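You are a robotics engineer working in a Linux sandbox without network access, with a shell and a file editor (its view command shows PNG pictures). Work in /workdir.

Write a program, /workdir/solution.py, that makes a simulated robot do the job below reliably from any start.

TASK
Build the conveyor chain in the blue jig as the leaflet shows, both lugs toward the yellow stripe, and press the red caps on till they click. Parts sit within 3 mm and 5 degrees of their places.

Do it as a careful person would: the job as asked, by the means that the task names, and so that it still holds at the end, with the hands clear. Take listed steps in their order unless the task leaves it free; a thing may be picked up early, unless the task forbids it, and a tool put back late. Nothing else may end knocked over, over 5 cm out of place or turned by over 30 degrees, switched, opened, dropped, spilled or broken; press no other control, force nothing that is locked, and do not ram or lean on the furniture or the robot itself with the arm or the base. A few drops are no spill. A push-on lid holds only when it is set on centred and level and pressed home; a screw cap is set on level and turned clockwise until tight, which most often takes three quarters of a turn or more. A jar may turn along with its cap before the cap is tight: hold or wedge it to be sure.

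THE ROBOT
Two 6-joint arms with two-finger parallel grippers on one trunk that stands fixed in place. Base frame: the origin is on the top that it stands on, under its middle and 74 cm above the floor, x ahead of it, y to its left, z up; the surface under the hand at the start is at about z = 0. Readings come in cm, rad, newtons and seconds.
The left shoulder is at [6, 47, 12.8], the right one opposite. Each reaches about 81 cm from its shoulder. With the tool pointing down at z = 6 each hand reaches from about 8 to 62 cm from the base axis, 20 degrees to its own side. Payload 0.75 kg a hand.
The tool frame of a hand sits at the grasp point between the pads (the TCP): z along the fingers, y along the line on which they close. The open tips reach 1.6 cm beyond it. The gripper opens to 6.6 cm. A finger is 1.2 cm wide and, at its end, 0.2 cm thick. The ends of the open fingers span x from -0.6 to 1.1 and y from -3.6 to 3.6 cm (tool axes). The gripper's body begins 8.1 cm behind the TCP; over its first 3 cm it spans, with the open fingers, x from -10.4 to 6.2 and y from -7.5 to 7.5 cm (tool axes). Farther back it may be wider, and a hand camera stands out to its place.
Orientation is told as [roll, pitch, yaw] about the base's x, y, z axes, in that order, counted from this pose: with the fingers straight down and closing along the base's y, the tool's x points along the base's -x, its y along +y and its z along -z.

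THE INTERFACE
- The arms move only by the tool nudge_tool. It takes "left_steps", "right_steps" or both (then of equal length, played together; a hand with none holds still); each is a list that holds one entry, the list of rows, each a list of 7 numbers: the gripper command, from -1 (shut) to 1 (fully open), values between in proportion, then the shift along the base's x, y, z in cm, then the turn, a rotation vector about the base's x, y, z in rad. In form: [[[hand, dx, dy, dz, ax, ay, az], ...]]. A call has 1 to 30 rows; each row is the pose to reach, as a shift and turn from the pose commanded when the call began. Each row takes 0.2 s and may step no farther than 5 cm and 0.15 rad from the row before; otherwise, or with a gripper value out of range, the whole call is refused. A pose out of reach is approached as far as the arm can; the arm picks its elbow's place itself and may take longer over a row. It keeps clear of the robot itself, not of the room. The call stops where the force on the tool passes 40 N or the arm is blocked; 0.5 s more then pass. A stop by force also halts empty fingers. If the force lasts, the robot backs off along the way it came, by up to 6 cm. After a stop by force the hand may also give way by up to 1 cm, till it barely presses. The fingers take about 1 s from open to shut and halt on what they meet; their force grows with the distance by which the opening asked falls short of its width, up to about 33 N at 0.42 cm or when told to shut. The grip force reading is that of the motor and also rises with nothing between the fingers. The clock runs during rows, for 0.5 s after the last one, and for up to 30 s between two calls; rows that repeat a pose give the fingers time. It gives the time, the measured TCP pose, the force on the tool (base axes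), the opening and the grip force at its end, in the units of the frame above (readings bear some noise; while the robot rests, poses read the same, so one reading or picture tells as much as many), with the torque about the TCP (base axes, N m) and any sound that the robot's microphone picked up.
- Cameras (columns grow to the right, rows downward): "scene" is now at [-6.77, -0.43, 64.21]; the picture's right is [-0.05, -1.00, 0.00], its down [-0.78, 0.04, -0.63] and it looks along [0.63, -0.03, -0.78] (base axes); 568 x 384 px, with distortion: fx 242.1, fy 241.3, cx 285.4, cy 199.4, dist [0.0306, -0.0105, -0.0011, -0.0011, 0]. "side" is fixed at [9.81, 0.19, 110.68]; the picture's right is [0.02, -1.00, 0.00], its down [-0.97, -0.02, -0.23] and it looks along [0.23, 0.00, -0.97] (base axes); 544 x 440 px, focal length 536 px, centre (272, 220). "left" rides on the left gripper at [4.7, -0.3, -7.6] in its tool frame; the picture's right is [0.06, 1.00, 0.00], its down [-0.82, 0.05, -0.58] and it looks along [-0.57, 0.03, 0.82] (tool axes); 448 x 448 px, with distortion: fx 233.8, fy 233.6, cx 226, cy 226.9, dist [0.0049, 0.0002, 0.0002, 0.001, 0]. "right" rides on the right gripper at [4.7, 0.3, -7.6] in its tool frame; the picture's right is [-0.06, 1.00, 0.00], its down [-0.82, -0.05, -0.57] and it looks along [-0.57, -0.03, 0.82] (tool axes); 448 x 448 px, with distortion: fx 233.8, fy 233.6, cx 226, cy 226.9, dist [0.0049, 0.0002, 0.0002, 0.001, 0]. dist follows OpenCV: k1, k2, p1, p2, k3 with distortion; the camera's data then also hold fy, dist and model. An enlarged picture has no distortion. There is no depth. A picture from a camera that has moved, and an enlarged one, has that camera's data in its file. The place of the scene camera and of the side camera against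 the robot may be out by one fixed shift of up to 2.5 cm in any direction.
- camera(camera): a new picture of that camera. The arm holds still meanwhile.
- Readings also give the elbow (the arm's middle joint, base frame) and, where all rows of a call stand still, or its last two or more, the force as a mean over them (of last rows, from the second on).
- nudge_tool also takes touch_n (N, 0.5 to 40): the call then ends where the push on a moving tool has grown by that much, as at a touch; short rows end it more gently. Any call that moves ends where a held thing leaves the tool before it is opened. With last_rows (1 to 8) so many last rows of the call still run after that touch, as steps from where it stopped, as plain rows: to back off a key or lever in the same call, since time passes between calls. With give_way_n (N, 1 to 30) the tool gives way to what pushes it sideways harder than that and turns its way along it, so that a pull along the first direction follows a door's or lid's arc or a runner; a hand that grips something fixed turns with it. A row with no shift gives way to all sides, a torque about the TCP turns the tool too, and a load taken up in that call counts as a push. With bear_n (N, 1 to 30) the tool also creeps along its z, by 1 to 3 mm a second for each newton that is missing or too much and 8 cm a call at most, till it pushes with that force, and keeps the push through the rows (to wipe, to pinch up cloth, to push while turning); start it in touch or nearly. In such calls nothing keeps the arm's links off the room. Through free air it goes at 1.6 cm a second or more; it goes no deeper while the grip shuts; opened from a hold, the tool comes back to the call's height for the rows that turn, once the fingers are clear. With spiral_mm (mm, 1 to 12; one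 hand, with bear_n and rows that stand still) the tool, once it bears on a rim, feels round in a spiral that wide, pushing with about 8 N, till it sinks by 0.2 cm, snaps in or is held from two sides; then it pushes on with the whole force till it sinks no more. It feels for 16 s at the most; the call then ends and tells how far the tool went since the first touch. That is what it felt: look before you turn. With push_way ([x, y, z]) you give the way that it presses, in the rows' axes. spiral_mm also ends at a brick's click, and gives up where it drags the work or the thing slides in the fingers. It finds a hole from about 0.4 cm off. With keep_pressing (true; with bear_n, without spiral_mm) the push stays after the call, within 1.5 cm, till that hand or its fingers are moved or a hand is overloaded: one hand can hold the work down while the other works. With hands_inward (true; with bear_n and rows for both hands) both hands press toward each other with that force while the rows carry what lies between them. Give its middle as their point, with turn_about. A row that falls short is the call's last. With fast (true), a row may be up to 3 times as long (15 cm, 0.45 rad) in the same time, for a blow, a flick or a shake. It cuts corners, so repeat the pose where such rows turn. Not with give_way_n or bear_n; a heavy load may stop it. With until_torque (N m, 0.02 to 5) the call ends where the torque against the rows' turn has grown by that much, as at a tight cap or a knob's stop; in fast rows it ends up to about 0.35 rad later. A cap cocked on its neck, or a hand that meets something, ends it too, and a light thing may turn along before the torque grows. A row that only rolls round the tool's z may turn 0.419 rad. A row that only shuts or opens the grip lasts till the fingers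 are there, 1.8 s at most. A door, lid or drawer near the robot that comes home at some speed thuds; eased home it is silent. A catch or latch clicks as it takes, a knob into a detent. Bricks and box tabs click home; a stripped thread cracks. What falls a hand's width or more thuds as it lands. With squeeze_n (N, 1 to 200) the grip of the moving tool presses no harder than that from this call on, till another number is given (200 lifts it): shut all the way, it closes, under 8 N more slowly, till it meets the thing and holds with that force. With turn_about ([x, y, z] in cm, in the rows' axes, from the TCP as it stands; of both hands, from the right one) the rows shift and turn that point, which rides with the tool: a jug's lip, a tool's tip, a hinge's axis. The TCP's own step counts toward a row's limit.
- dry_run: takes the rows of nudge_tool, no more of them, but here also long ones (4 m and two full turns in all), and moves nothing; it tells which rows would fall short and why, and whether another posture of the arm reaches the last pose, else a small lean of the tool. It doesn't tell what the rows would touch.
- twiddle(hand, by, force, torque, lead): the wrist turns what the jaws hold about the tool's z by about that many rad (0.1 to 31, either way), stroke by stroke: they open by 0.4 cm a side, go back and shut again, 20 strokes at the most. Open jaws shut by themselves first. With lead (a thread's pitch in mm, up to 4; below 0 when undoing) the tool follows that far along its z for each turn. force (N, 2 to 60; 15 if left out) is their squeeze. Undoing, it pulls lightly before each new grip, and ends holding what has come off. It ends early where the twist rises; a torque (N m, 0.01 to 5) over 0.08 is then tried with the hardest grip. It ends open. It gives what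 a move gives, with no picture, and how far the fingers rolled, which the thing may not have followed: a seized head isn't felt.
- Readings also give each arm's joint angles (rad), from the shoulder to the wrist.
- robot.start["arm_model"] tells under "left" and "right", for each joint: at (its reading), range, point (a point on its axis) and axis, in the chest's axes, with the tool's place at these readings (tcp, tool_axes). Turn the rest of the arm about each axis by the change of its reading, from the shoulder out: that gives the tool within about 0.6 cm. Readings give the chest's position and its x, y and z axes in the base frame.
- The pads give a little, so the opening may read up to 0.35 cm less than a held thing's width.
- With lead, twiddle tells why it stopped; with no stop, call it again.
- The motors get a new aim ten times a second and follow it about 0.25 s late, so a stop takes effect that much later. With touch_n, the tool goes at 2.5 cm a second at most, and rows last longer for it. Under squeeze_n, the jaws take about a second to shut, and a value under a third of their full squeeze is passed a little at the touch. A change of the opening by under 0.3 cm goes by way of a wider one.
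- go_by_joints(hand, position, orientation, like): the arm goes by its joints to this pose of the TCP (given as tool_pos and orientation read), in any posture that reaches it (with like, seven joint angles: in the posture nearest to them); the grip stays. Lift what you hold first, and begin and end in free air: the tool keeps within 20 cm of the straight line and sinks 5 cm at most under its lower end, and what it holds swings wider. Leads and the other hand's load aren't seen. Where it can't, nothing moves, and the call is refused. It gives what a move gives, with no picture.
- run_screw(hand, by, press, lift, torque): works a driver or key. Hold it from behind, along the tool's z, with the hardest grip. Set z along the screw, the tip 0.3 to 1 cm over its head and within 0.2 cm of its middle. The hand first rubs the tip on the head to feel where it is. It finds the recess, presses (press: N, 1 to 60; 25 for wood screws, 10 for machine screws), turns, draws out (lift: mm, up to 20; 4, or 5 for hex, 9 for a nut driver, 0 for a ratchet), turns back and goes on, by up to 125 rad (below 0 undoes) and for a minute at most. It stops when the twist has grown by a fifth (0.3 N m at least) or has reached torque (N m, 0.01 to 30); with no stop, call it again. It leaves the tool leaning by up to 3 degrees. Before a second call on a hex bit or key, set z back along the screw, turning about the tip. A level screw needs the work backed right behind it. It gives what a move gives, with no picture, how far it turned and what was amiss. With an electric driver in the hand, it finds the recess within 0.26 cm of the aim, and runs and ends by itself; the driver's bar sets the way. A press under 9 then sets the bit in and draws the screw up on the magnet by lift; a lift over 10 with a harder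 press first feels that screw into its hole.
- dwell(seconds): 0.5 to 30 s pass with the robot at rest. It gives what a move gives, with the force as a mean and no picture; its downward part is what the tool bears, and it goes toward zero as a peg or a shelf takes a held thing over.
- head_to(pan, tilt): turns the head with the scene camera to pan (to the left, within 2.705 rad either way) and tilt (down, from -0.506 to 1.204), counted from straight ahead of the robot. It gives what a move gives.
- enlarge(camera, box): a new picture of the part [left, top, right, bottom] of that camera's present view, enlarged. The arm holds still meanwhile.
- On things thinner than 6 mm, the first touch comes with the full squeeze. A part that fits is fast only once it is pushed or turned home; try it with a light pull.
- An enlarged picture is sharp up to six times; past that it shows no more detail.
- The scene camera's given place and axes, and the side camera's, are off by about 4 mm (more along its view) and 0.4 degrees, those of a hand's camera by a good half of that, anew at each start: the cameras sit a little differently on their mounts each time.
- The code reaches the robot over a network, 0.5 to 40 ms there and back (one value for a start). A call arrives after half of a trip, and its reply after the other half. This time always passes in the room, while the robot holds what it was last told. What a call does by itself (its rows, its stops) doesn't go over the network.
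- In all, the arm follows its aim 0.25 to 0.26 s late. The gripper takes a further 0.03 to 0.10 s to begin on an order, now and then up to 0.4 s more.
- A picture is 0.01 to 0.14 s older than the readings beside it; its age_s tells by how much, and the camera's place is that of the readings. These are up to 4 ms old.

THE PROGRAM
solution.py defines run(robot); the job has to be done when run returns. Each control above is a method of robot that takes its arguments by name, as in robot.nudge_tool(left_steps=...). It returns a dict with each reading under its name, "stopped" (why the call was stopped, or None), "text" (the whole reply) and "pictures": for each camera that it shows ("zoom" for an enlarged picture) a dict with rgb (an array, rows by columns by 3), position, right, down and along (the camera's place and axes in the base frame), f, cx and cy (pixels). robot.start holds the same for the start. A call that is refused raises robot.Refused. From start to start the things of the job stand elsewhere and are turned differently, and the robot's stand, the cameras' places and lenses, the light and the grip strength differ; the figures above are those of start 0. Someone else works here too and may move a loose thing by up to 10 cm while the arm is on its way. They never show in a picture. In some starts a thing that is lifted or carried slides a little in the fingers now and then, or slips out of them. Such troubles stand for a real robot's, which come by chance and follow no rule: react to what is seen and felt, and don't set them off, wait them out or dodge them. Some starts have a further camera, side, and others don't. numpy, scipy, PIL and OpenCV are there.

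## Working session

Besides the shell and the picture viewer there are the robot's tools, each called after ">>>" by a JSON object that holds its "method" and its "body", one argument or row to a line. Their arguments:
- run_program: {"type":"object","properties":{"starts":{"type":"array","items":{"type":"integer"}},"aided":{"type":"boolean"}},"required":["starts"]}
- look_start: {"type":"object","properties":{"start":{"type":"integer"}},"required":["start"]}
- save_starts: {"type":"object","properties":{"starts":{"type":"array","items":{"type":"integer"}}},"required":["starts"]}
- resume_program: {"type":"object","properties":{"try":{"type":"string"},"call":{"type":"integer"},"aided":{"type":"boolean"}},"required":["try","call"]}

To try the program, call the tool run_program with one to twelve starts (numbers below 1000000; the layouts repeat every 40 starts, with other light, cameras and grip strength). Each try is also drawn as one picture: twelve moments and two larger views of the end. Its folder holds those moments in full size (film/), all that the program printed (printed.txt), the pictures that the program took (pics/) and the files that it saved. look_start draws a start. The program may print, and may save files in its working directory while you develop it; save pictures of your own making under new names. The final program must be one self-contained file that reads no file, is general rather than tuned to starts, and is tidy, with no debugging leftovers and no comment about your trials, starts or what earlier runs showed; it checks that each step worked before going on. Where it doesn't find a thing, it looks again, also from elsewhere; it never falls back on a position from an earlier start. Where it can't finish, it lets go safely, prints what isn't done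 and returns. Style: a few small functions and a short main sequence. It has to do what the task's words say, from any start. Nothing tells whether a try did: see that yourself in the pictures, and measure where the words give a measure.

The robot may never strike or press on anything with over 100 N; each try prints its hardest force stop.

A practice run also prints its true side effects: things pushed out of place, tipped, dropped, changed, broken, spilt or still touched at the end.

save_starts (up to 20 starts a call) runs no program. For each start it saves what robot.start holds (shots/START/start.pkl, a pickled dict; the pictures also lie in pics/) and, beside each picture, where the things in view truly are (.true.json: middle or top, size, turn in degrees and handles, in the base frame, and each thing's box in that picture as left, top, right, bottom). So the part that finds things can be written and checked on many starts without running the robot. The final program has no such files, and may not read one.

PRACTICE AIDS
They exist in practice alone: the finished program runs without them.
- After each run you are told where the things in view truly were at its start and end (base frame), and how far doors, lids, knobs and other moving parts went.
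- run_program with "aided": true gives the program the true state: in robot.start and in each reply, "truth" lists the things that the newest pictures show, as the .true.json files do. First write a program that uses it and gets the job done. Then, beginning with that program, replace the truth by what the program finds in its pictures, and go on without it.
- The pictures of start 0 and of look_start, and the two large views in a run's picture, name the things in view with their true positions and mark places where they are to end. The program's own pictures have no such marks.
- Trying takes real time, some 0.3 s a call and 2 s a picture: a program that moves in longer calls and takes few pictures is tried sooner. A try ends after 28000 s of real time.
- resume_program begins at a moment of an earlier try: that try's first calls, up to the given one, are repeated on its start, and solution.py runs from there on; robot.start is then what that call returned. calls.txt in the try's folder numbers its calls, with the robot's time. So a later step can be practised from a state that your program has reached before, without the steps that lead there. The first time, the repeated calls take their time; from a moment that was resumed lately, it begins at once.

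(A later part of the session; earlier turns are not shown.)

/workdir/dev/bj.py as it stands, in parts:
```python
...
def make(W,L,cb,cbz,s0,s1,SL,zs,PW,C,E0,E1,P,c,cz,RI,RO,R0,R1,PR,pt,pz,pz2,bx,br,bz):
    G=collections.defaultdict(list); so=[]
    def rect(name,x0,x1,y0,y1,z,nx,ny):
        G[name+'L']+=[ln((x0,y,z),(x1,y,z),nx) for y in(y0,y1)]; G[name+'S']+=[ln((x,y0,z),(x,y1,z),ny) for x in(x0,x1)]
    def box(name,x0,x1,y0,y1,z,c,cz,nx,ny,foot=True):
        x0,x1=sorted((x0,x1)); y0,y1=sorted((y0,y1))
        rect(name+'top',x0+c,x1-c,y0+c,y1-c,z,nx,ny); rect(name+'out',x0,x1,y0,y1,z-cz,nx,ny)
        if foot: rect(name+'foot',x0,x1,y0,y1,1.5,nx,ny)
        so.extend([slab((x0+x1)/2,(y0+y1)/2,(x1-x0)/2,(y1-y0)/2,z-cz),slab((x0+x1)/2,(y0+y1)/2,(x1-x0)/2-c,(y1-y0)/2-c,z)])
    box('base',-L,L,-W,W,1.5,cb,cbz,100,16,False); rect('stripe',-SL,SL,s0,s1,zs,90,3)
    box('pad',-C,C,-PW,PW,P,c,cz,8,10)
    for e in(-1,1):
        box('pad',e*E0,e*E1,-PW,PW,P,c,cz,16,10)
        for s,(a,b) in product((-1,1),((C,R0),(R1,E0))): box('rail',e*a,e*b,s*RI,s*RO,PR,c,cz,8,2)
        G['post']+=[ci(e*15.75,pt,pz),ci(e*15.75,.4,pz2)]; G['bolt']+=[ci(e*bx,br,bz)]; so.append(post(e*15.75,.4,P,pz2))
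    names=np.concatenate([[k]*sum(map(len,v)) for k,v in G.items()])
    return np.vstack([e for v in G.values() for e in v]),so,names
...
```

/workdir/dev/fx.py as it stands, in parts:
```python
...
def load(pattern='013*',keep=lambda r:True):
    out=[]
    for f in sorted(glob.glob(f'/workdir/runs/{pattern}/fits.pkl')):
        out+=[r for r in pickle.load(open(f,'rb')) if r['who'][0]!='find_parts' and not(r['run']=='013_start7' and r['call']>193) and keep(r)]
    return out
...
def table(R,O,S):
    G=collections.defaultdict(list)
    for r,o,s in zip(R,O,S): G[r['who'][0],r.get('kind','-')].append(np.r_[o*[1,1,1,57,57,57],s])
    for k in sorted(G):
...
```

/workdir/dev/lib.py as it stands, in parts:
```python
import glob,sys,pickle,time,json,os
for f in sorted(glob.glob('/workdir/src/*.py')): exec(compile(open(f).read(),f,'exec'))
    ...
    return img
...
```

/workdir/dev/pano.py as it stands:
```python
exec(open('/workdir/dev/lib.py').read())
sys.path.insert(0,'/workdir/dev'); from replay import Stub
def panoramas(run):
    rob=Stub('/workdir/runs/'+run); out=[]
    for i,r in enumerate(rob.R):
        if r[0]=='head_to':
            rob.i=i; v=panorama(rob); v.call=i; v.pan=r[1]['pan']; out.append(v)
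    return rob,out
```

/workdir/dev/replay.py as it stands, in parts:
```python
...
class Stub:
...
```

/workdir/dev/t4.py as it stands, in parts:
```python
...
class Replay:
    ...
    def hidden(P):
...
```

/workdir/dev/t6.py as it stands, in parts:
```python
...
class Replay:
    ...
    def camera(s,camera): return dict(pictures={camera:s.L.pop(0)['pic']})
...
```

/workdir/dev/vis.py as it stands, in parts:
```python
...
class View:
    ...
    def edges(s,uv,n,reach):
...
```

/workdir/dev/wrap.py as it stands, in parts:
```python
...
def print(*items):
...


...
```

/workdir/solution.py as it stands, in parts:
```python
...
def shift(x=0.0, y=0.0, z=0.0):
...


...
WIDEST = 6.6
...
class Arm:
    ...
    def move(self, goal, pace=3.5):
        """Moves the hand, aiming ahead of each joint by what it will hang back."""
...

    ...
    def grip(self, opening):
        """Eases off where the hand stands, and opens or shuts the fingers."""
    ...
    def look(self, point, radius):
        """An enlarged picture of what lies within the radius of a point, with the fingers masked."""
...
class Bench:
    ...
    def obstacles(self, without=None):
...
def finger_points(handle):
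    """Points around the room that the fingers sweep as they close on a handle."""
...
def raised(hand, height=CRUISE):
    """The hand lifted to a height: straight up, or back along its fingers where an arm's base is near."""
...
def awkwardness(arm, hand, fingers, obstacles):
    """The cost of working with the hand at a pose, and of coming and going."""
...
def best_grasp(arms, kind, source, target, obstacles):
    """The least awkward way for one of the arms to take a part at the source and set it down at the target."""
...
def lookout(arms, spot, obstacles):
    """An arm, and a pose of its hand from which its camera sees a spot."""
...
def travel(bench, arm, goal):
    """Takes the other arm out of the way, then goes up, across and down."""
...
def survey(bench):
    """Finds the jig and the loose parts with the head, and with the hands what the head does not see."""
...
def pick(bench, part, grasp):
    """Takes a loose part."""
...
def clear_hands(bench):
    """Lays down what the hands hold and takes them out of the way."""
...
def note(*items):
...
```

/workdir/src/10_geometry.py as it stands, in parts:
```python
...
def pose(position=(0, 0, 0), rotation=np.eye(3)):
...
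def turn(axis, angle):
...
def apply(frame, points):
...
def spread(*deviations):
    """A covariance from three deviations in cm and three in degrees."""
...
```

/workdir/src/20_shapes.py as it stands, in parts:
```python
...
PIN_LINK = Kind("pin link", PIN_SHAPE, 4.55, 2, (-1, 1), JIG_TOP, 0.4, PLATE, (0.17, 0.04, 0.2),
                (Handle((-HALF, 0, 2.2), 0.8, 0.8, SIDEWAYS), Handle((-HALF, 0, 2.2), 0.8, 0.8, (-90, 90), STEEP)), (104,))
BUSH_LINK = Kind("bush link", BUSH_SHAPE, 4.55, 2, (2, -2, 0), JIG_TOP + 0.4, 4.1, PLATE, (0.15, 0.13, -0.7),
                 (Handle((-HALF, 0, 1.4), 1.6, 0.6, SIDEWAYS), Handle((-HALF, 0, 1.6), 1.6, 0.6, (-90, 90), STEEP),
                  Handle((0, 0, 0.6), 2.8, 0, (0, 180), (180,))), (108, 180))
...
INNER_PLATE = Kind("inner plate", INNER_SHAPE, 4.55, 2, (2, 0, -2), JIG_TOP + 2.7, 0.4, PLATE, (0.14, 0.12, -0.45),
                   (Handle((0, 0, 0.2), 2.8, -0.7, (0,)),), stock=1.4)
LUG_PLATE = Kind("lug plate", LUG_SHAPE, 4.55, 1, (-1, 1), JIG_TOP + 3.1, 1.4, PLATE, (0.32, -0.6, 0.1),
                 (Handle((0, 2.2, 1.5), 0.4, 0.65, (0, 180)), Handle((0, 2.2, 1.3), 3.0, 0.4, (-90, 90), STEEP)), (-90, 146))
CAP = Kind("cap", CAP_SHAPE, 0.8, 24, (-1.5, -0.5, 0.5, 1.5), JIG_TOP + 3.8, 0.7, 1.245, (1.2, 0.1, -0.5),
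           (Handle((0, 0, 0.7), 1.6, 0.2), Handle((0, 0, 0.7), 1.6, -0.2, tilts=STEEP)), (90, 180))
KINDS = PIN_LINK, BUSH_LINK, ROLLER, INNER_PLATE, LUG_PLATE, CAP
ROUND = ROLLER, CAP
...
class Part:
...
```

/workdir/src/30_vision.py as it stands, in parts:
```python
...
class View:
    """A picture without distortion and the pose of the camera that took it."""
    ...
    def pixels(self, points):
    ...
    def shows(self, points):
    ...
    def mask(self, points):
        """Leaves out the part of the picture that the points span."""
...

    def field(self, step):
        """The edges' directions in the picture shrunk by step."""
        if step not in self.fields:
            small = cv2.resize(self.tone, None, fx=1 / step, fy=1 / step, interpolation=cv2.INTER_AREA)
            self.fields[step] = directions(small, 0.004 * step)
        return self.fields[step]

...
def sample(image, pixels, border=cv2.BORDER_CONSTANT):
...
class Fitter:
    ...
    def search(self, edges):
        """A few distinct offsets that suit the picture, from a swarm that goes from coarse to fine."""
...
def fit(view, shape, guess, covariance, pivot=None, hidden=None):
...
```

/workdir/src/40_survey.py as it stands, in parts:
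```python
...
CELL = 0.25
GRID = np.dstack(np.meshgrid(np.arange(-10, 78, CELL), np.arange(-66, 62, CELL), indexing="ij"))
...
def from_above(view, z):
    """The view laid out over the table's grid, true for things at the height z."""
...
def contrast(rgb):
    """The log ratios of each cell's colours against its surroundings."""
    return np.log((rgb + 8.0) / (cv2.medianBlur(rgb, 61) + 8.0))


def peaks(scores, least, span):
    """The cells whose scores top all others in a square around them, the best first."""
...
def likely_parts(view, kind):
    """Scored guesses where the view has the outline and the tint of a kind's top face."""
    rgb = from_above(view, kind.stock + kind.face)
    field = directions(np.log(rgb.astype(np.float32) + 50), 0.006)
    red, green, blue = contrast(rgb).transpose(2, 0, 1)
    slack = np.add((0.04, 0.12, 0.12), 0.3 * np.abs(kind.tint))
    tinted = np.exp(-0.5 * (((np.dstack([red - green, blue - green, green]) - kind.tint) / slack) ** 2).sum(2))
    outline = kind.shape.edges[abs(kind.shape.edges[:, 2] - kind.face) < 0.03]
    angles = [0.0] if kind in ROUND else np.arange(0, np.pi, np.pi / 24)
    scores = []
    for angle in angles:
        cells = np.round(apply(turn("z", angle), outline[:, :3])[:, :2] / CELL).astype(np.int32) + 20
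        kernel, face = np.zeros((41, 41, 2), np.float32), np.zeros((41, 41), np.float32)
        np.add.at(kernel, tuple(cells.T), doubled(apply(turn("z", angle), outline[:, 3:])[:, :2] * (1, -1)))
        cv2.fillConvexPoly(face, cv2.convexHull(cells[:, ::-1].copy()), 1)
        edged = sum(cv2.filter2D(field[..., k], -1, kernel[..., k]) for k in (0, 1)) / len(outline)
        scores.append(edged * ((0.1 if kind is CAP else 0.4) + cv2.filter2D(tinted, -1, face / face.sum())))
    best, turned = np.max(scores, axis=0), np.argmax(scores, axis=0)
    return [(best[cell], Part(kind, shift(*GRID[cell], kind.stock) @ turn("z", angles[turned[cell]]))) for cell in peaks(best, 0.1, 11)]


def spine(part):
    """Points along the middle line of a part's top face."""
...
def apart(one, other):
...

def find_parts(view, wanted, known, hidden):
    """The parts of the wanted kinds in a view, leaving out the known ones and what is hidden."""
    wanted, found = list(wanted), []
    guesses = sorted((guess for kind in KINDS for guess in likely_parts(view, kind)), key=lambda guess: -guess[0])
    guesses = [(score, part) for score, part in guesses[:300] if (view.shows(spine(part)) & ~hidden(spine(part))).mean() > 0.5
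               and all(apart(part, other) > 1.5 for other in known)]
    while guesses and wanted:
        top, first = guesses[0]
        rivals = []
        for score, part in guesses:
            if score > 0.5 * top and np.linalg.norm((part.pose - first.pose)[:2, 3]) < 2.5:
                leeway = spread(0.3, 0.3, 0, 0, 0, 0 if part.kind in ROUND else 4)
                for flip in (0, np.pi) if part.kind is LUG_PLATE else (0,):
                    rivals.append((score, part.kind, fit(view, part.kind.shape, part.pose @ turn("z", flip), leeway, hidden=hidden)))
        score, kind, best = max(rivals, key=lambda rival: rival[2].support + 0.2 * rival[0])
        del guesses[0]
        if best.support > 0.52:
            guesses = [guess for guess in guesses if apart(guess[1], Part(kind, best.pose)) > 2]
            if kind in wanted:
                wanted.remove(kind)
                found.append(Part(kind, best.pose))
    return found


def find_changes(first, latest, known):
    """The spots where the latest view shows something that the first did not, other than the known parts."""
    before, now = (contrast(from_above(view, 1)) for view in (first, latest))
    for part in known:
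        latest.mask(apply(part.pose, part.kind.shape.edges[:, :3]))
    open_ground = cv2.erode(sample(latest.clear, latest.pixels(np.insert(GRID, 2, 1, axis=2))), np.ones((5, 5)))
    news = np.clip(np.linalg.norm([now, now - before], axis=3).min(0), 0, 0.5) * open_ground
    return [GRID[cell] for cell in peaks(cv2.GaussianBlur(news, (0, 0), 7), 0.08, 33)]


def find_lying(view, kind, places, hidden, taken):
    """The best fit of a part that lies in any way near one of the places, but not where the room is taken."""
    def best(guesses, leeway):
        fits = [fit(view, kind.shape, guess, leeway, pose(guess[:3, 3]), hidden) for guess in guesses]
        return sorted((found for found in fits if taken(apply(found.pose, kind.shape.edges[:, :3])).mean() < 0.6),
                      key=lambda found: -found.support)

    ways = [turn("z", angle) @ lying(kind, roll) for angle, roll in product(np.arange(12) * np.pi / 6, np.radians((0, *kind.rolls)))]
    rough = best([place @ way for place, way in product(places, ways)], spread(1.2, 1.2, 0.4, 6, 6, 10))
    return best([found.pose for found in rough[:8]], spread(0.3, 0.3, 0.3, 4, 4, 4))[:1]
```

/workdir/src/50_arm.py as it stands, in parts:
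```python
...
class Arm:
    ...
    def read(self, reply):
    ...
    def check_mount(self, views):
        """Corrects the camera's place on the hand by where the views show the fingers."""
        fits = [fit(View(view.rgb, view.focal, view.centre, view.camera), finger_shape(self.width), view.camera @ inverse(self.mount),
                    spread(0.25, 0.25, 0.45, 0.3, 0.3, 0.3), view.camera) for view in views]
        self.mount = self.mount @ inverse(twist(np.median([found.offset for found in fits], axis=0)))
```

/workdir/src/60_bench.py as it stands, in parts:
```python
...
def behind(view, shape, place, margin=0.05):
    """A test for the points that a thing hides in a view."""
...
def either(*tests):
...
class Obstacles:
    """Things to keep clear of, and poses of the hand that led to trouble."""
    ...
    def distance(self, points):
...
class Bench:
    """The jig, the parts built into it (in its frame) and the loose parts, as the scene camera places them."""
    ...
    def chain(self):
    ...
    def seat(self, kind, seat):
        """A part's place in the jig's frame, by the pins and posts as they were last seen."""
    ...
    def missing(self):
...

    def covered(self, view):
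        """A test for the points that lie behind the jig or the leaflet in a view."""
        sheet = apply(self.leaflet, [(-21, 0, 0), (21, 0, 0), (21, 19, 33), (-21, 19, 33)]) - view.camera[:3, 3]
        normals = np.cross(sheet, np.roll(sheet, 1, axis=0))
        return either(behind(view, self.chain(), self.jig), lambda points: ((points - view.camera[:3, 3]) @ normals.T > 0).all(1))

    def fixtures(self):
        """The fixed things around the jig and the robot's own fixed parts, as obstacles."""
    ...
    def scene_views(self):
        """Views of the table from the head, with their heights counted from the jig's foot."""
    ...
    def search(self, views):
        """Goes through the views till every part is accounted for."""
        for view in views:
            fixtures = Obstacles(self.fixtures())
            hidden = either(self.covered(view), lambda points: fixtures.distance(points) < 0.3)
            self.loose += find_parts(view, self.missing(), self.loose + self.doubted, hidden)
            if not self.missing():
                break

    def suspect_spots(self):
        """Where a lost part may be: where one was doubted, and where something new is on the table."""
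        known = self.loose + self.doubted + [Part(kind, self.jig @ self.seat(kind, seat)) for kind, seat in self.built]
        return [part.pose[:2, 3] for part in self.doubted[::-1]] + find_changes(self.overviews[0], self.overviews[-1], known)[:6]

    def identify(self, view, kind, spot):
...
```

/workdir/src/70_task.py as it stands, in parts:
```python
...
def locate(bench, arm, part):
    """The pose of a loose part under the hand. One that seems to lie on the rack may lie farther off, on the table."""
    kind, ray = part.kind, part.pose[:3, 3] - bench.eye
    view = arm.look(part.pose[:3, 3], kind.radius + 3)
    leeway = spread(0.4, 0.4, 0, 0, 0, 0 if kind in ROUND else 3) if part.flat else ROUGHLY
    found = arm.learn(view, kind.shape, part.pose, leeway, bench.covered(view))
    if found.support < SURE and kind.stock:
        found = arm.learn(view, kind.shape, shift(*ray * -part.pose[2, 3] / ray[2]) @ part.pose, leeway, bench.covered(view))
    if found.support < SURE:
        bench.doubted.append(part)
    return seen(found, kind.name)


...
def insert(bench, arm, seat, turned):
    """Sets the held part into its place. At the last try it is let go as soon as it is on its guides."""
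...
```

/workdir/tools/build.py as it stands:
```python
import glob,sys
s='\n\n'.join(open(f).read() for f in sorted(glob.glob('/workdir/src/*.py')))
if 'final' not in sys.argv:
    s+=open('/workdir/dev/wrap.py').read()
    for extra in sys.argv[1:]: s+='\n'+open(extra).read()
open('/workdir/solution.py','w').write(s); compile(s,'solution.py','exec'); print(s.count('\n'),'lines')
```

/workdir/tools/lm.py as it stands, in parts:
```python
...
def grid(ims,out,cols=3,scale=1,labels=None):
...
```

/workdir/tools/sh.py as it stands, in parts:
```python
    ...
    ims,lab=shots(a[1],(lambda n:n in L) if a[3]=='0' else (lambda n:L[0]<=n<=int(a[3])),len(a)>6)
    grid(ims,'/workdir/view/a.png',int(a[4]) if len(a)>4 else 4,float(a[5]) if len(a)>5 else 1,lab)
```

```bash
cd /workdir && cat > dev/sv.py <<'E'
import os; os.environ['OMP_NUM_THREADS']=os.environ['OPENBLAS_NUM_THREADS']='1'
exec(open('/workdir/dev/pano.py').read())
from multiprocessing import Pool
cv2.setNumThreads(1)
def bench_of(run,which=0):
    rob=Stub('/workdir/runs/'+run); I=[i for i,r in enumerate(rob.R) if r[0]=='head_to']; b=Bench(rob); rob.i=I[0]; v=next(b.scene_views())
    if which: rob.i=I[which]; v=next(b.scene_views())
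    return b,v
E
cat > /tmp/a.py <<'E'
exec(open('/workdir/dev/sv.py').read())
for run in ('017_start7','017_start42'):
    b,v=bench_of(run)
    for s,p in likely_parts(v,CAP)[:8]: print(run,round(s,2),p.pose[:2,3],round(fit(v,CAP.shape,p.pose,spread(.3,.3,0,0,0,0)).support,2))
E
python /tmp/a.py; ls runs
```

```text
017_start7 0.53 [43.25 15.  ] 0.84
017_start7 0.37 [ 46.5  -12.25] 0.83
017_start7 0.29 [28.75 14.  ] 0.82
017_start7 0.14 [ 17.5 -26. ] 0.93
017_start7 0.1 [  8.75 -19.25] 0.54
017_start42 0.45 [ 24.5 -33.5] 0.86
017_start42 0.41 [ 37. -15.] 0.77
017_start42 0.37 [30.25 24.25] 0.83
017_start42 0.1 [  6.75 -28.25] 0.93
002_start0
003_start0
004_start0
004_start1
005_start0
006_start0
006_start5
006_start6
007_start0
007_start1
007_start12
007_start17
007_start18
007_start19
007_start3
007_start7
007_start8
008_start0
008_start17
009_start0
010_start1
010_start3
011_start0
011_start10
011_start2
011_start3
011_start4
011_start5
011_start6
011_start7
011_start8
011_start9
012_start3
012_start5
012_start8
013_start0
013_start11
013_start12
013_start13
013_start14
013_start15
013_start16
013_start17
013_start18
013_start3
013_start7
013_start9
014_start18
015_start18
016_start18
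017_start11
017_start18
017_start3
017_start41
017_start42
017_start44
017_start45
017_start46
017_start48
017_start50
017_start59
017_start7
```

```bash
cd /workdir && cat > /tmp/a.py <<'E'
exec(open('/workdir/dev/sv.py').read())
import inspect as _i
def cands(run):
    b,view=bench_of(run); fx=Obstacles(b.fixtures()); hidden=either(b.covered(view),lambda p:fx.distance(p)<.3); out=[]
    guesses = sorted((guess for kind in KINDS for guess in likely_parts(view, kind)[:60]), key=lambda guess: -guess[0])
    guesses = [(score, part) for score, part in guesses if (view.shows(spine(part)) & ~hidden(spine(part))).mean() > 0.5]
    while guesses:
        top, first = guesses[0]; rivals = []
        for score, part in guesses:
            if score > 0.5 * top and np.linalg.norm((part.pose - first.pose)[:2, 3]) < 2.5:
                leeway = spread(0.3, 0.3, 0, 0, 0, 0 if part.kind in ROUND else 4)
                for flip in (0, np.pi) if part.kind is LUG_PLATE else (0,):
                    rivals.append((score, part.kind, fit(view, part.kind.shape, part.pose @ turn("z", flip), leeway, hidden=hidden)))
        score, kind, best = max(rivals, key=lambda rival: rival[2].support + 0.2 * rival[0]); del guesses[0]
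        if best.support > 0.5:
            guesses = [guess for guess in guesses if apart(guess[1], Part(kind, best.pose)) > 2]
            out.append((kind.name,score,best.support,best.pose))
    return run,b.jig,out
runs=[r for r in sorted(os.listdir('runs')) if r[:3] in('013','017') or r in('011_start10','011_start2','011_start4','011_start5','011_start6','011_start8')]
with Pool(2) as p: C=p.map(cands,runs)
pickle.dump(C,open('/tmp/cands.pkl','wb'))
for run,jig,out in C:
    cnt={k.name:0 for k in KINDS}; s=''
    for n,sc,sup,T in out:
        cnt[n]+=1; k=[k for k in KINDS if k.name==n][0]
        if cnt[n]>len(k.seats): s+=f' G:{n[:3]} {sc:.2f}/{sup:.2f}({T[0,3]-jig[0,3]:.0f},{T[1,3]-jig[1,3]:.0f})'
        elif sc<.3 or sup<.65: s+=f' t:{n[:3]} {sc:.2f}/{sup:.2f}'
    print(run,[min(cnt[k.name]-len(k.seats),0) for k in KINDS].count(0),s.replace('0.','.')[:260])
E
time python /tmp/a.py
```

```text
011_start10 5  t:cap .26/.82 G:inn .24/.64(-9,-62) t:cap .23/.83
011_start2 6  G:pin .27/.69(-37,46) t:cap .19/.91
011_start4 6  G:inn .24/.53(-31,-41) G:inn .20/.67(-9,-62) t:cap .10/.93
011_start5 6  t:cap .28/.89 G:pin .24/.61(-42,41) G:inn .21/.54(-6,-62)
011_start6 6  t:cap .28/.81 t:cap .22/.83
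011_start8 6  t:pin 1.01/.62 t:rol .53/.61 t:rol .51/.65 t:cap .28/.84 t:cap .24/.86 t:cap .23/.88
013_start0 6 
013_start11 6  G:inn .39/.52(22,36) t:cap .23/.83 t:cap .22/.84 t:cap .19/.85 t:cap .16/.80
013_start12 6  G:pin .28/.73(-33,41)
013_start13 6  G:inn .23/.72(-9,-62) G:inn .20/.53(-1,-62)
013_start14 6  t:cap .25/.78
013_start15 6  t:rol .82/.59 G:pin .29/.63(-38,-49)
013_start16 6  t:cap .27/.76 G:inn .20/.65(-5,-62) G:lug .18/.54(8,51)
013_start17 6  t:inn .63/.64 t:rol .61/.64 t:inn .50/.64 t:inn .40/.65 t:cap .30/.80 t:cap .30/.79 G:pin .29/.80(-33,-49)
013_start18 6 
013_start3 6 
013_start7 6  t:cap .29/.82 G:pin .25/.53(-43,-49) t:cap .14/.94
013_start9 6  t:rol .74/.65 G:rol .50/.82(29,-30) t:cap .25/.89 t:cap .23/.86 t:cap .23/.87 G:inn .20/.71(-10,-62)
017_start11 6  t:cap .22/.82 t:cap .22/.83 t:cap .18/.85 t:cap .15/.79
017_start18 6 
017_start3 6 
017_start41 6  G:pin .29/.76(-5,67) t:cap .28/.89
017_start42 6  G:lug .19/.50(5,59) G:inn .23/.53(10,-62) t:cap .10/.93
017_start44 6  G:inn .19/.63(-10,-62)
017_start45 6 
017_start46 6  G:pin .26/.70(-44,41) t:cap .20/.81 t:cap .19/.82 G:inn .23/.66(-9,-62) t:cap .18/.80 G:inn .22/.55(37,45)
017_start48 6  t:pin 1.07/.63 t:rol .62/.62
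017_start50 6  t:inn .59/.63 t:cap .26/.75 t:cap .22/.76 t:cap .10/.76
017_start59 6  t:rol .64/.62 G:pin .30/.63(-37,46) G:pin .28/.61(-38,-44) t:cap .26/.84 t:cap .16/.75
017_start7 6  t:cap .29/.82 G:pin .25/.54(-43,-49) t:cap .14/.93
real	2m5.721s
user	4m1.880s
sys	0m1.483s
```

```bash
cd /workdir && cat > /tmp/a.py <<'E'
exec(open('/workdir/dev/sv.py').read())
C=pickle.load(open('/tmp/cands.pkl','rb')); ims=[]
S=collections=__import__('collections').defaultdict(list)
for run,jig,out in C:
    for n,sc,sup,T in out: S[n].append(sc)
    if run in('013_start9','011_start10'):
        b,v=bench_of(run); im=v.rgb.copy()
        for n,sc,sup,T in out:
            u=v.pixels(T[:3,3]).astype(int); cv2.putText(im,f'{n[:3]}{sc:.2f}/{sup:.2f}'.replace('0.','.'),(u[0]-40,u[1]+30),0,.45,(255,255,0),1,cv2.LINE_AA)
        ims.append(im[60:800,100:1540])
for k,a in S.items(): print(k,np.sort(a)[:22])
grid(ims,'/workdir/view/a.png',1,.9,['',''])
E
python /tmp/a.py
```

```text
roller [0.47 0.48 0.5  0.51 0.51 0.53 0.55 0.55 0.55 0.55 0.59 0.6  0.61 0.61 0.62 0.64 0.64 0.64 0.65 0.65 0.66 0.66]
bush link [0.43 0.53 0.54 0.6  0.6  0.61 0.61 0.61 0.66 0.68 0.68 0.68 0.69 0.7  0.7  0.7  0.7  0.7  0.71 0.71 0.71 0.72]
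inner plate [0.19 0.2  0.2  0.2  0.2  0.21 0.22 0.23 0.23 0.23 0.24 0.24 0.39 0.4  0.44 0.45 0.45 0.47 0.48 0.49 0.49 0.49]
pin link [0.24 0.25 0.25 0.26 0.27 0.28 0.28 0.29 0.29 0.29 0.3  0.44 0.58 0.63 0.64 0.71 0.71 0.72 0.73 0.75 0.77 0.77]
lug plate [0.18 0.19 0.36 0.36 0.37 0.38 0.41 0.44 0.45 0.46 0.46 0.46 0.47 0.47 0.48 0.49 0.5  0.5  0.5  0.5  0.5  0.52]
cap [0.1  0.1  0.1  0.14 0.14 0.15 0.16 0.16 0.18 0.18 0.19 0.19 0.19 0.2  0.22 0.22 0.22 0.22 0.22 0.23 0.23 0.23]
```

View /workdir/view/a.png

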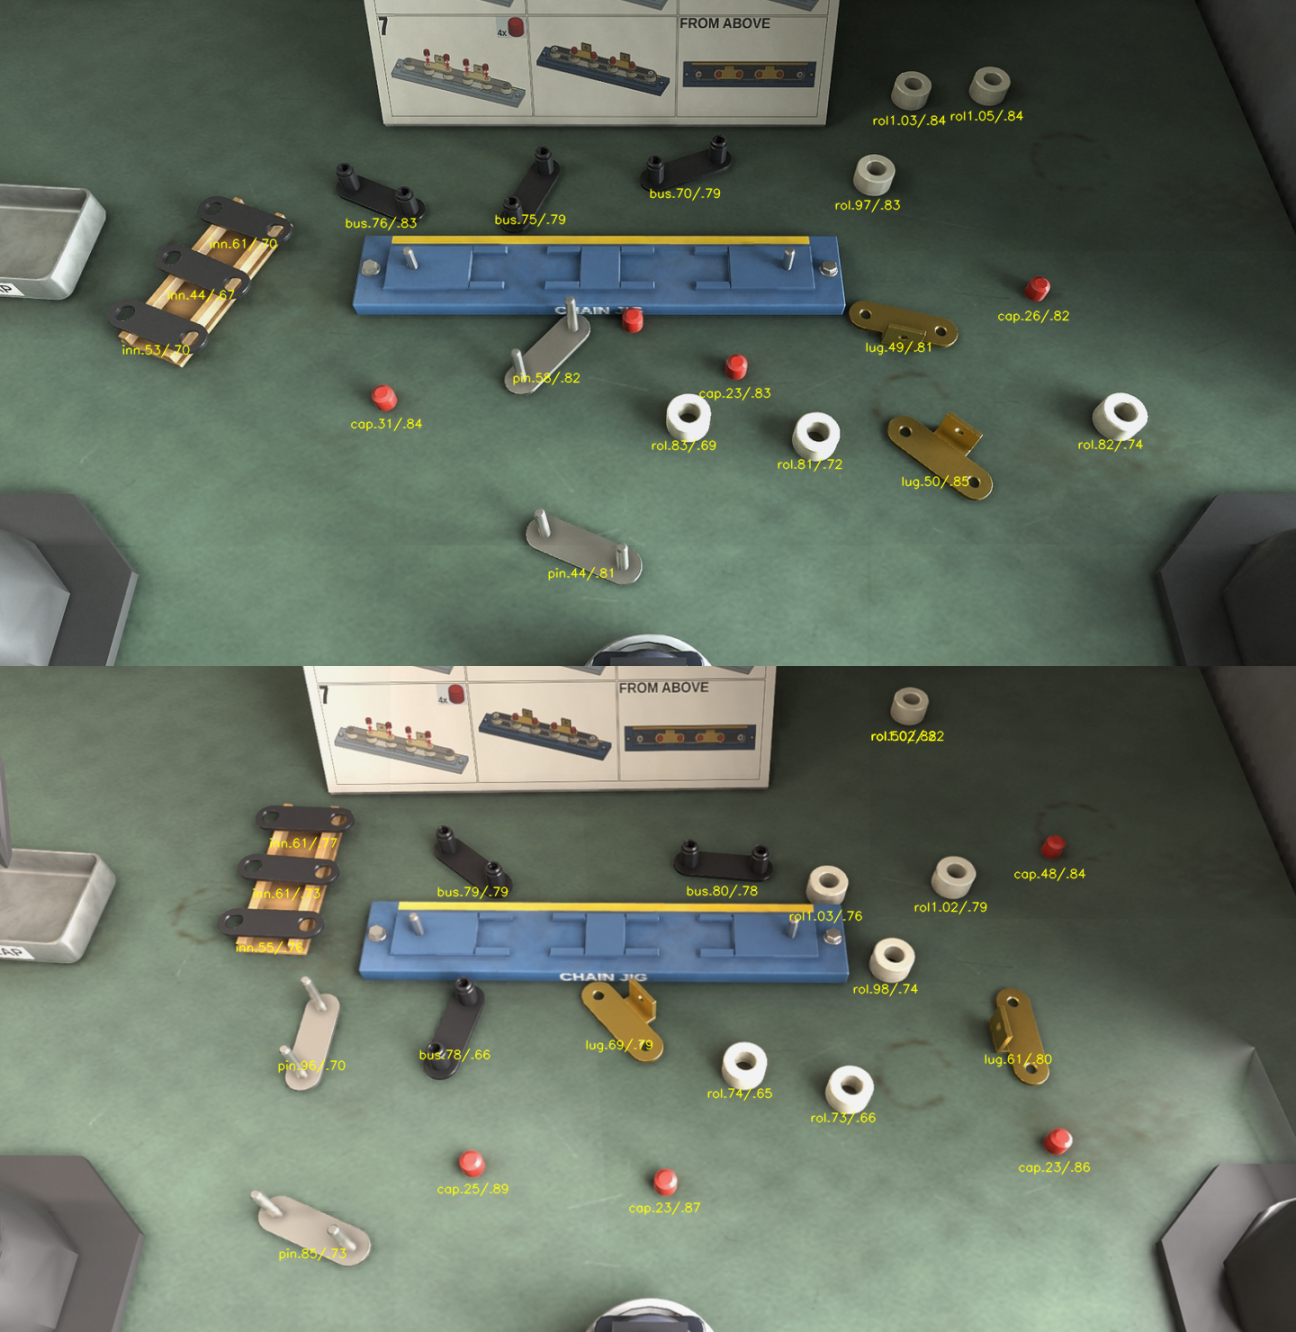

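```bash
cd /workdir && cat > /tmp/e.py <<'E'
import sys; sys.path.insert(0,'tools'); from sub import sub
F='src/40_survey.py'
sub(F,'''    """The log ratios of each cell's colours against its surroundings."""
    return np.log((rgb + 8.0) / (cv2.medianBlur(rgb, 61) + 8.0))
''','''    """Each cell's tint against its surroundings."""
    red, green, blue = np.log((rgb + 8.0) / (cv2.medianBlur(rgb, 91) + 8.0)).transpose(2, 0, 1)
    return np.dstack([red - green, blue - green, green])


def tinted(tints, kind):
    """How well tints suit a kind, from 0 to 1."""
    slack = np.add((0.02, 0.1, 0.1), 0.3 * np.abs(kind.tint) + 0.15 * kind.tint[0])
    return np.exp(-0.5 * (((tints - kind.tint) / slack) ** 2).sum(-1))
''')
sub(F,'''    red, green, blue = contrast(rgb).transpose(2, 0, 1)
    slack = np.add((0.04, 0.12, 0.12), 0.3 * np.abs(kind.tint))
    tinted = np.exp(-0.5 * (((np.dstack([red - green, blue - green, green]) - kind.tint) / slack) ** 2).sum(2))
''','''    suited = cv2.dilate(tinted(contrast(rgb), kind), None, iterations=2 * (kind is CAP))
''')
sub(F,'''edged * ((0.1 if kind is CAP else 0.4) + cv2.filter2D(tinted, -1, face / face.sum())))''','''edged * (0.25 + cv2.filter2D(suited, -1, face / face.sum())))''')
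sub(F,'peaks(best, 0.1, 11)','peaks(best, 0.15, 11)')
sub('src/20_shapes.py','(1.2, 0.1, -0.5)','(1.2, 0.05, -0.4)')
E
python /tmp/e.py
cat > dev/t13.py <<'E'
exec(open('/workdir/dev/sv.py').read())
def cands(run):
    b,view=bench_of(run); fx=Obstacles(b.fixtures()); hidden=either(b.covered(view),lambda p:fx.distance(p)<.3); out=[]
    guesses = sorted((guess for kind in KINDS for guess in likely_parts(view, kind)), key=lambda guess: -guess[0])
    guesses = [(score, part) for score, part in guesses if (view.shows(spine(part)) & ~hidden(spine(part))).mean() > 0.5]
    while guesses:
        top, first = guesses[0]; rivals = []
        for score, part in guesses:
            if score > 0.5 * top and np.linalg.norm((part.pose - first.pose)[:2, 3]) < 2.5:
                leeway = spread(0.3, 0.3, 0, 0, 0, 0 if part.kind in ROUND else 4)
                for flip in (0, np.pi) if part.kind is LUG_PLATE else (0,):
                    rivals.append((score, part.kind, fit(view, part.kind.shape, part.pose @ turn("z", flip), leeway, hidden=hidden)))
        score, kind, best = max(rivals, key=lambda rival: rival[2].support + 0.2 * rival[0]); del guesses[0]
        if best.support > 0.5 and all(apart(Part(kind,best.pose),Part(KINDS[o[4]],o[3]))>1.5 for o in out):
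            guesses = [guess for guess in guesses if apart(guess[1], Part(kind, best.pose)) > 1.5]
            out.append((kind.name,score,best.support,best.pose,KINDS.index(kind)))
    return run,b.jig,out
runs=[r for r in sorted(os.listdir('runs')) if r[:3] in('013','017') or r in('011_start10','011_start2','011_start4','011_start5','011_start6','011_start8')]
with Pool(2) as p: C=p.map(cands,runs)
T_=[[] for k in KINDS]; G=[]
for run,jig,out in C:
    cnt=[0]*6
    for n,sc,sup,T,k in out:
        cnt[k]+=1
        if cnt[k]>len(KINDS[k].seats): G.append((sc,f'{run[:3]}_{run[9:]} {n[:3]} {sc:.2f}/{sup:.2f}({T[0,3]-jig[0,3]:.0f},{T[1,3]-jig[1,3]:.0f})'))
        else: T_[k].append((sc,sup,*(T-jig)[:2,3],*T[:2,3]))
    if any(c<len(k.seats) for c,k in zip(cnt,KINDS)): print('MISSING',run,cnt)
for k,t in zip(KINDS,T_): t=np.array(t); print(k.name,np.sort(t[:,0])[:6],np.sort(t[:,1])[:4],t[:,2:].min(0),t[:,2:].max(0))
print('; '.join(g[1] for g in sorted(G)[::-1][:24]))
E
time python dev/t13.py
```

```text
pin link [0.39 0.42 0.44 0.56 0.58 0.58] [0.62 0.63 0.67 0.68] [-25.57 -14.76   4.15 -10.91] [11.77 35.98 48.53 40.46]
bush link [0.35 0.38 0.49 0.5  0.52 0.52] [0.65 0.66 0.7  0.7 ] [-28.84 -33.35   7.37 -32.48] [24.38 39.02 58.18 42.46]
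roller [0.36 0.38 0.4  0.41 0.41 0.42] [0.59 0.61 0.62 0.62] [-31.31 -48.71  -0.87 -49.49] [29.7   7.18 65.74 10.93]
inner plate [0.39 0.41 0.44 0.44 0.44 0.45] [0.63 0.64 0.64 0.65] [-11.06  26.52  15.23  25.56] [21.34 36.58 57.44 40.33]
lug plate [0.25 0.26 0.26 0.33 0.37 0.37] [0.72 0.72 0.72 0.73] [-27.56 -48.23   8.48 -49.54] [27.32  5.6  64.08  9.37]
cap [0.44 0.47 0.55 0.55 0.55 0.6 ] [0.75 0.75 0.75 0.76] [-26.62 -42.18   0.07 -43.34] [16.3  25.5  51.37 29.25]
013_17 cap 0.32/0.53(-1,26); 017_42 cap 0.32/0.51(6,26); 011_2 inn 0.32/0.51(17,-31); 013_9 cap 0.32/0.57(-1,27); 017_11 inn 0.32/0.53(23,36); 013_15 inn 0.32/0.59(22,27); 013_11 inn 0.31/0.52(22,36); 017_44 cap 0.31/0.55(-11,24); 017_11 cap 0.30/0.52(-2,38); 017_48 cap 0.30/0.56(6,26); 011_4 cap 0.29/0.54(-11,24); 017_41 cap 0.29/0.57(1,30); 013_18 cap 0.29/0.60(1,29); 013_7 cap 0.28/0.54(-2,32); 017_7 cap 0.28/0.55(-2,32); 011_8 cap 0.27/0.52(11,27); 017_46 cap 0.27/0.53(5,35); 011_8 cap 0.26/0.61(6,26); 013_11 cap 0.26/0.53(-3,34); 011_2 cap 0.26/0.58(7,31); 017_18 cap 0.26/0.65(1,29); 017_48 cap 0.25/0.53(18,31); 017_59 cap 0.25/0.51(-4,29); 013_16 cap 0.25/0.57(6,33)
real	1m41.045s
user	3m15.448s
sys	0m1.479s
```

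```bash
cd /workdir && cat > /tmp/e.py <<'E'
import sys; sys.path.insert(0,'tools'); from sub import sub
F='src/40_survey.py'
sub(F,'''np.add((0.02, 0.1, 0.1), 0.3 * np.abs(kind.tint) + 0.15 * kind.tint[0])''','''(0.04, 0.1, 0.1) + 0.3 * np.abs(kind.tint) + np.multiply((0, 0.1, 0.3), kind.tint[0])''')
sub(F,'''np.arange(0, np.pi, np.pi / 24)''','np.arange(0, 2 * np.pi / kind.turns, np.pi / 24)')
sub('dev/t13.py',"for flip in (0, np.pi) if part.kind is LUG_PLATE else (0,):","for flip in (0, np.pi) if part.kind is LUG_PLATE else (0,):")
sub('dev/t13.py',"G.append((sc,","G.append((sc+sup,")
sub('dev/t13.py',"t[:,2:].min(0),t[:,2:].max(0)","np.sort(t[:,0]+t[:,1])[:5]")
E
python /tmp/e.py; python dev/t13.py
```

```text
pin link [0.42 0.43 0.43 0.55 0.58 0.6 ] [0.62 0.63 0.67 0.68] [1.23 1.24 1.24 1.39 1.39]
bush link [0.34 0.38 0.49 0.51 0.53 0.53] [0.65 0.66 0.7  0.7 ] [1.11 1.14 1.16 1.19 1.26]
roller [0.35 0.39 0.41 0.42 0.42 0.42] [0.59 0.61 0.62 0.62] [1.04 1.06 1.07 1.08 1.12]
inner plate [0.4  0.42 0.44 0.44 0.44 0.45] [0.63 0.64 0.64 0.65] [1.09 1.09 1.09 1.11 1.12]
lug plate [0.26 0.38 0.38 0.41 0.45 0.47] [0.72 0.72 0.72 0.73] [1.05 1.16 1.18 1.19 1.19]
cap [0.42 0.43 0.53 0.53 0.54 0.6 ] [0.75 0.75 0.75 0.76] [1.34 1.35 1.36 1.36 1.42]
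017_41 pin 0.19/0.76(-5,67); 013_12 pin 0.20/0.73(-33,41); 013_17 pin 0.20/0.72(-32,-49); 013_15 inn 0.33/0.59(22,27); 013_13 inn 0.17/0.72(-9,-62); 011_2 pin 0.19/0.69(-37,46); 017_46 pin 0.17/0.70(-44,41); 017_11 inn 0.33/0.53(23,36); 011_2 inn 0.34/0.51(17,-31); 013_11 inn 0.32/0.52(22,36); 013_15 pin 0.21/0.63(-38,-49); 017_46 inn 0.17/0.66(-9,-62); 011_10 inn 0.18/0.64(-9,-62); 017_18 cap 0.17/0.65(1,29); 017_59 pin 0.19/0.63(-37,46); 017_59 pin 0.21/0.61(-38,-44); 013_11 bus 0.15/0.65(4,-63); 013_15 bus 0.16/0.64(5,-63); 013_17 inn 0.15/0.65(37,49); 011_8 cap 0.18/0.61(6,26); 013_18 cap 0.19/0.60(1,29); 017_46 inn 0.24/0.55(37,45); 013_9 cap 0.22/0.56(-1,27); 017_48 cap 0.21/0.56(6,26)
```

```bash
cd /workdir && cat > /tmp/e.py <<'E'
import sys,re; sys.path.insert(0,'tools'); from sub import sub
F='src/40_survey.py'
s=open(F).read()
a,b=s.index('def find_parts'),s.index('def find_lying')
s=s[:a]+'''def find_parts(view, wanted, known, hidden):
    """The upright parts of the wanted kinds in a view, leaving out the known ones and what is hidden."""
    def is_new(part):
        return all(apart(part, other) > 1.5 for other in known)

    wanted, known, found = list(wanted), list(known), []
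    guesses = [(score, part) for kind in KINDS for score, part in likely_parts(view, kind)
               if (view.shows(spine(part)) & ~hidden(spine(part))).mean() > 0.5]
    for top, first in sorted(guesses, key=lambda guess: -guess[0]):
        if wanted and is_new(first):
            rivals = [(score, part.kind, fit(view, part.kind.shape, part.pose @ turn("z", flip), level_leeway(part.kind), hidden=hidden))
                      for score, part in guesses if score > 0.5 * top and np.linalg.norm((part.pose - first.pose)[:2, 3]) < 2.5
                      for flip in ((0, np.pi) if part.kind is LUG_PLATE else (0,))]
            score, kind, best = max(rivals, key=lambda rival: rival[2].support + 0.2 * rival[0])
            if best.support > max(0.55, 0.95 - score) and is_new(Part(kind, best.pose)):
                known.append(Part(kind, best.pose))
                if kind in wanted:
                    wanted.remove(kind)
                    found.append(known[-1])
    return found


def find_traces(first, latest, kind, known, hidden):
    """The spots that have a kind's tint in the latest view, other than the known parts; new ones come first."""
    before, now = (contrast(from_above(view, 1)) for view in (first, latest))
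    view, ground = latest.unmasked(), np.insert(GRID, 2, 1, axis=2)
    for part in known:
        view.mask(apply(part.pose, part.kind.shape.edges[:, :3]))
    clear = cv2.erode(sample(view.clear, view.pixels(ground)), np.ones((5, 5)))
    traces = clear * tinted(now, kind) * (1 - 0.7 * tinted(before, kind))
    cells = peaks(cv2.GaussianBlur(traces, (0, 0), min(kind.radius, 2) * 0.7 / CELL), 0.13, 33)
    return [GRID[cell] for cell in cells if not hidden(ground[cell][None])[0]]


'''+s[b:]
s=s.replace('peaks(best, 0.15, 11)','peaks(best, 0.22, 11)')
s=s.replace('''def find_parts(''','''def level_leeway(kind):
    return spread(0.35, 0.35, 0, 0, 0, 0 if kind in ROUND else 3.5)


def find_parts(''')
open(F,'w').write(s)
sub('src/30_vision.py','''    def field(self, step):''','''    def unmasked(self):
        return View(self.rgb, self.focal, self.centre, self.camera)

    def field(self, step):''')
sub('src/50_arm.py','fit(View(view.rgb, view.focal, view.centre, view.camera), finger','fit(view.unmasked(), finger')
sub('src/70_task.py','spread(0.4, 0.4, 0, 0, 0, 0 if kind in ROUND else 3) if part.flat','level_leeway(kind) if part.flat')
F='src/60_bench.py'
sub(F,'''    def covered(self, view):
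        """A test for the points that lie behind the jig or the leaflet in a view."""
        sheet = apply(self.leaflet, [(-21, 0, 0), (21, 0, 0), (21, 19, 33), (-21, 19, 33)]) - view.camera[:3, 3]
        normals = np.cross(sheet, np.roll(sheet, 1, axis=0))
        return either(behind(view, self.chain(), self.jig), lambda points: ((points - view.camera[:3, 3]) @ normals.T > 0).all(1))
''','''    def barred(self, view):
        """A test for the points that lie in a fixture, or behind the leaflet in a view."""
        sheet = apply(self.leaflet, [(-21, 0, 0), (21, 0, 0), (21, 19, 33), (-21, 19, 33)]) - view.camera[:3, 3]
        normals, fixtures = np.cross(sheet, np.roll(sheet, 1, axis=0)), Obstacles(self.fixtures())
        return lambda points: ((points - view.camera[:3, 3]) @ normals.T > 0).all(1) | (fixtures.distance(points) < 0)

    def covered(self, view):
        return either(behind(view, self.chain(), self.jig), self.barred(view))
''')
sub(F,'''            fixtures = Obstacles(self.fixtures())
            hidden = either(self.covered(view), lambda points: fixtures.distance(points) < 0.3)
            self.loose += find_parts(view, self.missing(), self.loose + self.doubted, hidden)
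''','''            self.loose += find_parts(view, self.missing(), self.loose + self.doubted, self.covered(view))
''')
sub(F,'''    def suspect_spots(self):
        """Where a lost part may be: where one was doubted, and where something new is on the table."""
        known = self.loose + self.doubted + [Part(kind, self.jig @ self.seat(kind, seat)) for kind, seat in self.built]
        return [part.pose[:2, 3] for part in self.doubted[::-1]] + find_changes(self.overviews[0], self.overviews[-1], known)[:6]
''','''    def suspect_spots(self, kind):
        """Where a lost part may be: where one was doubted, and where the head sees its tint."""
        known = self.loose + self.doubted + [Part(built[0], self.jig @ self.seat(*built)) for built in self.built]
        traces = find_traces(self.overviews[0], self.overviews[-1], kind, known, self.barred(self.overviews[-1]))
        return [part.pose[:2, 3] for part in self.doubted[::-1]] + traces[:5]
''')
E
python /tmp/e.py
cat > /tmp/a.py <<'E'
exec(open('/workdir/dev/sv.py').read())
for run,kind,call in (('017_start41',PIN_LINK,75),('017_start41',BUSH_LINK,364),('017_start46',BUSH_LINK,121),('017_start46',INNER_PLATE,537),('017_start44',BUSH_LINK,60)):
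    rob=Stub('/workdir/runs/'+run); I=[i for i,r in enumerate(rob.R) if r[0]=='head_to']; w=[k for k,i in enumerate(I) if i>call][0]
    b,v=bench_of(run,w); t=time.time(); b.search([v]); print(run,I[w],[k.name[:3] for k in b.missing()],round(time.time()-t,1),[s.tolist() for s in b.suspect_spots(kind)])
E
python /tmp/a.py; python - <<'E'
import json,glob
f=sorted(glob.glob('/workdir/shots/0/pics/*scene.true.json') or glob.glob('/workdir/shots/0/*scene*.true.json'))[0]
d=json.load(open(f)); print(str(d)[:900])
E
```

```text
017_start41 79 ['pin', 'pin'] 4.4 [[37.5, -0.5], [-1.25, -27.0], [27.5, -51.75], [23.0, 51.0], [47.5, -66.0]]
017_start41 366 ['pin', 'pin', 'bus', 'bus'] 4.3 [[37.75, -18.0], [37.75, 8.25], [74.75, 53.25], [74.0, -66.0], [65.25, 18.75]]
017_start46 124 ['pin', 'pin'] 4.3 [[45.0, -56.0], [57.5, -56.0]]
017_start46 539 ['pin', 'pin', 'bus', 'bus', 'bus', 'rol', 'rol', 'rol', 'rol', 'rol', 'rol', 'inn'] 4.0 [[39.0, -8.5], [37.0, 5.25], [37.0, 18.0], [61.5, -56.25], [44.25, -56.0]]
017_start44 91 ['pin', 'pin'] 4.7 [[61.0, -57.75], [43.25, -57.5], [45.5, 61.75], [73.5, -54.75]]
{'time_s': 0.0, 'things': [{'name': 'pin link', 'centre': [27.1, 6.5, 2.3], 'size': [9.1, 2.8, 4.5], 'yaw': 130.0, 'tilt': 0, 'foot_top_z': [0.0, 4.5], 'box': [241, 230, 268, 256]}, {'name': 'lug plate', 'centre': [30.3, -27.1, 1.4], 'size': [9.1, 3.8, 2.7], 'yaw': -86.0, 'tilt': 0, 'foot_top_z': [0.0, 2.7], 'box': [354, 222, 385, 239]}, {'name': 'pin link', 'centre': [18.5, 29.2, 2.3], 'size': [9.1, 2.8, 4.5], 'yaw': 144.0, 'tilt': 0, 'foot_top_z': [0.0, 4.5], 'box': [146, 260, 181, 294]}, {'name': 'lug plate', 'centre': [55.2, -36.1, 1.4], 'size': [9.1, 3.8, 2.7], 'yaw': -59.0, 'tilt': 0, 'foot_top_z': [0.0, 2.7], 'box': [366, 163, 387, 180]}, {'name': 'bush link', 'centre': [58.0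, 30.7, 1.4], 'size': [9.1, 2.8, 2.7], 'yaw': 152.0, 'tilt': 0, 'foot_top_z': [0.0, 2.7], 'box': [184, 160, 201, 179]}, {'name': 'inner plate', 'centre': [33.7, 38.7, 1.6], 'size': [9.1, 2.8, 0.4], 'yaw': -106
```

```bash
cd /workdir && cat > dev/drop.py <<'E'


def _pack(view):
    return dict(rgb=view.rgb, focal=view.focal, centre=view.centre, camera=view.camera.copy(), clear=np.packbits(view.clear))


def _run(robot):
    random = np.random.default_rng(int(robot.start["pictures"]["scene"]["rgb"].sum()) % 100000)
    bench, data = Bench(robot), []
    try:
        for arm in bench.arms:
            arm.move(arm.home)
        survey(bench)
        data.append(dict(what="first", view=_pack(bench.overviews[0]), jig=bench.jig, leaflet=bench.leaflet, eye=bench.eye, rack=bench.rack))
        for batch in range(3):
            dropped = []
            for kind in random.permutation(KINDS):
                parts = [p for p in bench.loose if p.kind is kind and p.flat]
                if not parts:
                    continue
                part = parts[random.integers(len(parts))]
                over = random.random() < 0.3
                target = bench.jig @ shift(random.uniform(-17, 17), random.uniform(-4, 4), 6) if over else part.pose
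                grasp = best_grasp(bench.arms, kind, part.pose, target, bench.obstacles(part))
                if grasp.cost > 10:
                    over, grasp = False, best_grasp(bench.arms, kind, part.pose, part.pose, bench.obstacles(part))
                if grasp.cost > 10:
                    continue
                arm = grasp.arm
                try:
                    pick(bench, part, grasp)
                    arm.move(raised(arm.hand, random.uniform(8, 10)), 1.5)
                    if over:
                        travel(bench, arm, raised(grasp.hand(target @ turn("z", grasp.turned)), 10.1))
                    tilted = arm.hand @ turn("y", random.uniform(-0.5, 0.5)) @ turn("x", random.uniform(-0.3, 0.3))
                    if awkwardness(arm, tilted, finger_points(grasp.handle), bench.obstacles()) < 5:
                        arm.move(tilted)
                    where = apply(arm.hand, arm.load.pose[:3, 3])
                    arm.load, arm.opening = None, min(grasp.handle.width + random.uniform(0.3, 1.5), 6)
                    arm.move(shift(*random.uniform(-3, 3, 2), 2) @ arm.hand, random.uniform(0.6, 1.5))
                    arm.grip(6.6)
                    dropped.append(Part(kind, shift(*where[:2]), False))
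                    note("DROP", kind.name, where, over)
                except Trouble as trouble:
                    note("TROUBLE", trouble)
                    clear_hands(bench)
            clear_hands(bench)
            truth = robot.camera(camera="scene")["truth"]
            truth = truth["things"] if isinstance(truth, dict) and "things" in truth else truth
            view = next(bench.scene_views())
            data.append(dict(what="head", view=_pack(view), truth=truth, known=[(p.kind.name, p.pose, p.flat) for p in bench.loose],
                             dropped=[(p.kind.name, p.pose) for p in dropped]))
            for part in dropped:
                kind = part.kind
                try:
                    spots = [np.array(t["centre"][:2]) + bench.jig[:2, 3] - np.array([26.5, 4]) - 5 * np.round((bench.jig[:2, 3] - (26.5, 4)) / 5) for t in truth if t["name"] == kind.name]
                except Exception:
                    spots = []
                spots = [s for s in spots if all(np.linalg.norm(s - p.pose[:2, 3]) > 2 for p in bench.loose if p.kind is kind)]
                spots = spots or bench.suspect_spots(kind)[:1]
                if not spots:
                    continue
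                spot = min(spots, key=lambda s: np.linalg.norm(s - part.pose[:2, 3]))
                bench.shunned = []
                for k in range(2):
                    try:
                        cost, arm, hand = lookout(bench.arms, spot, bench.obstacles())
                        if cost < 15:
                            arm.opening = WIDEST
                            travel(bench, arm, hand)
                            data.append(dict(what="hand", kind=kind.name, spot=spot, view=_pack(arm.look((*spot, 1), 9)), call=len(_REPLIES)))
                            bench.shunned += [shift(*spot) @ turn("z", a) @ shift(*-spot) @ hand for a in (-0.5, 0, 0.5)]
                    except Trouble as trouble:
                        note("TROUBLE", trouble)
                bench.shunned = []
                bench.loose.append(Part(kind, shift(*spot), False))
        clear_hands(bench)
    finally:
        pickle.dump(data, open("drops.pkl", "wb"))
E
python tools/build.py dev/drop.py && python -c "import ast;ast.parse(open('/workdir/solution.py').read())"; grep -n "truth" runs/00[2-6]*/printed.txt | head -3 | cut -c1-300; df -h /workdir | tail -1
```

```text
1588 lines
runs/002_start0/printed.txt:24:dict_keys(['stopped', 'text', 'time', 'left_tool_pos', 'left_orientation', 'left_contact_force', 'left_ft_torque', 'left_grip_width', 'left_finger_force', 'left_joint angles', 'left_elbow', 'right_tool_pos', 'right_orientation', 'right_contact_force', 'right_ft_torque'
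/dev/vda        252G  4.5G   77G   6% /
```

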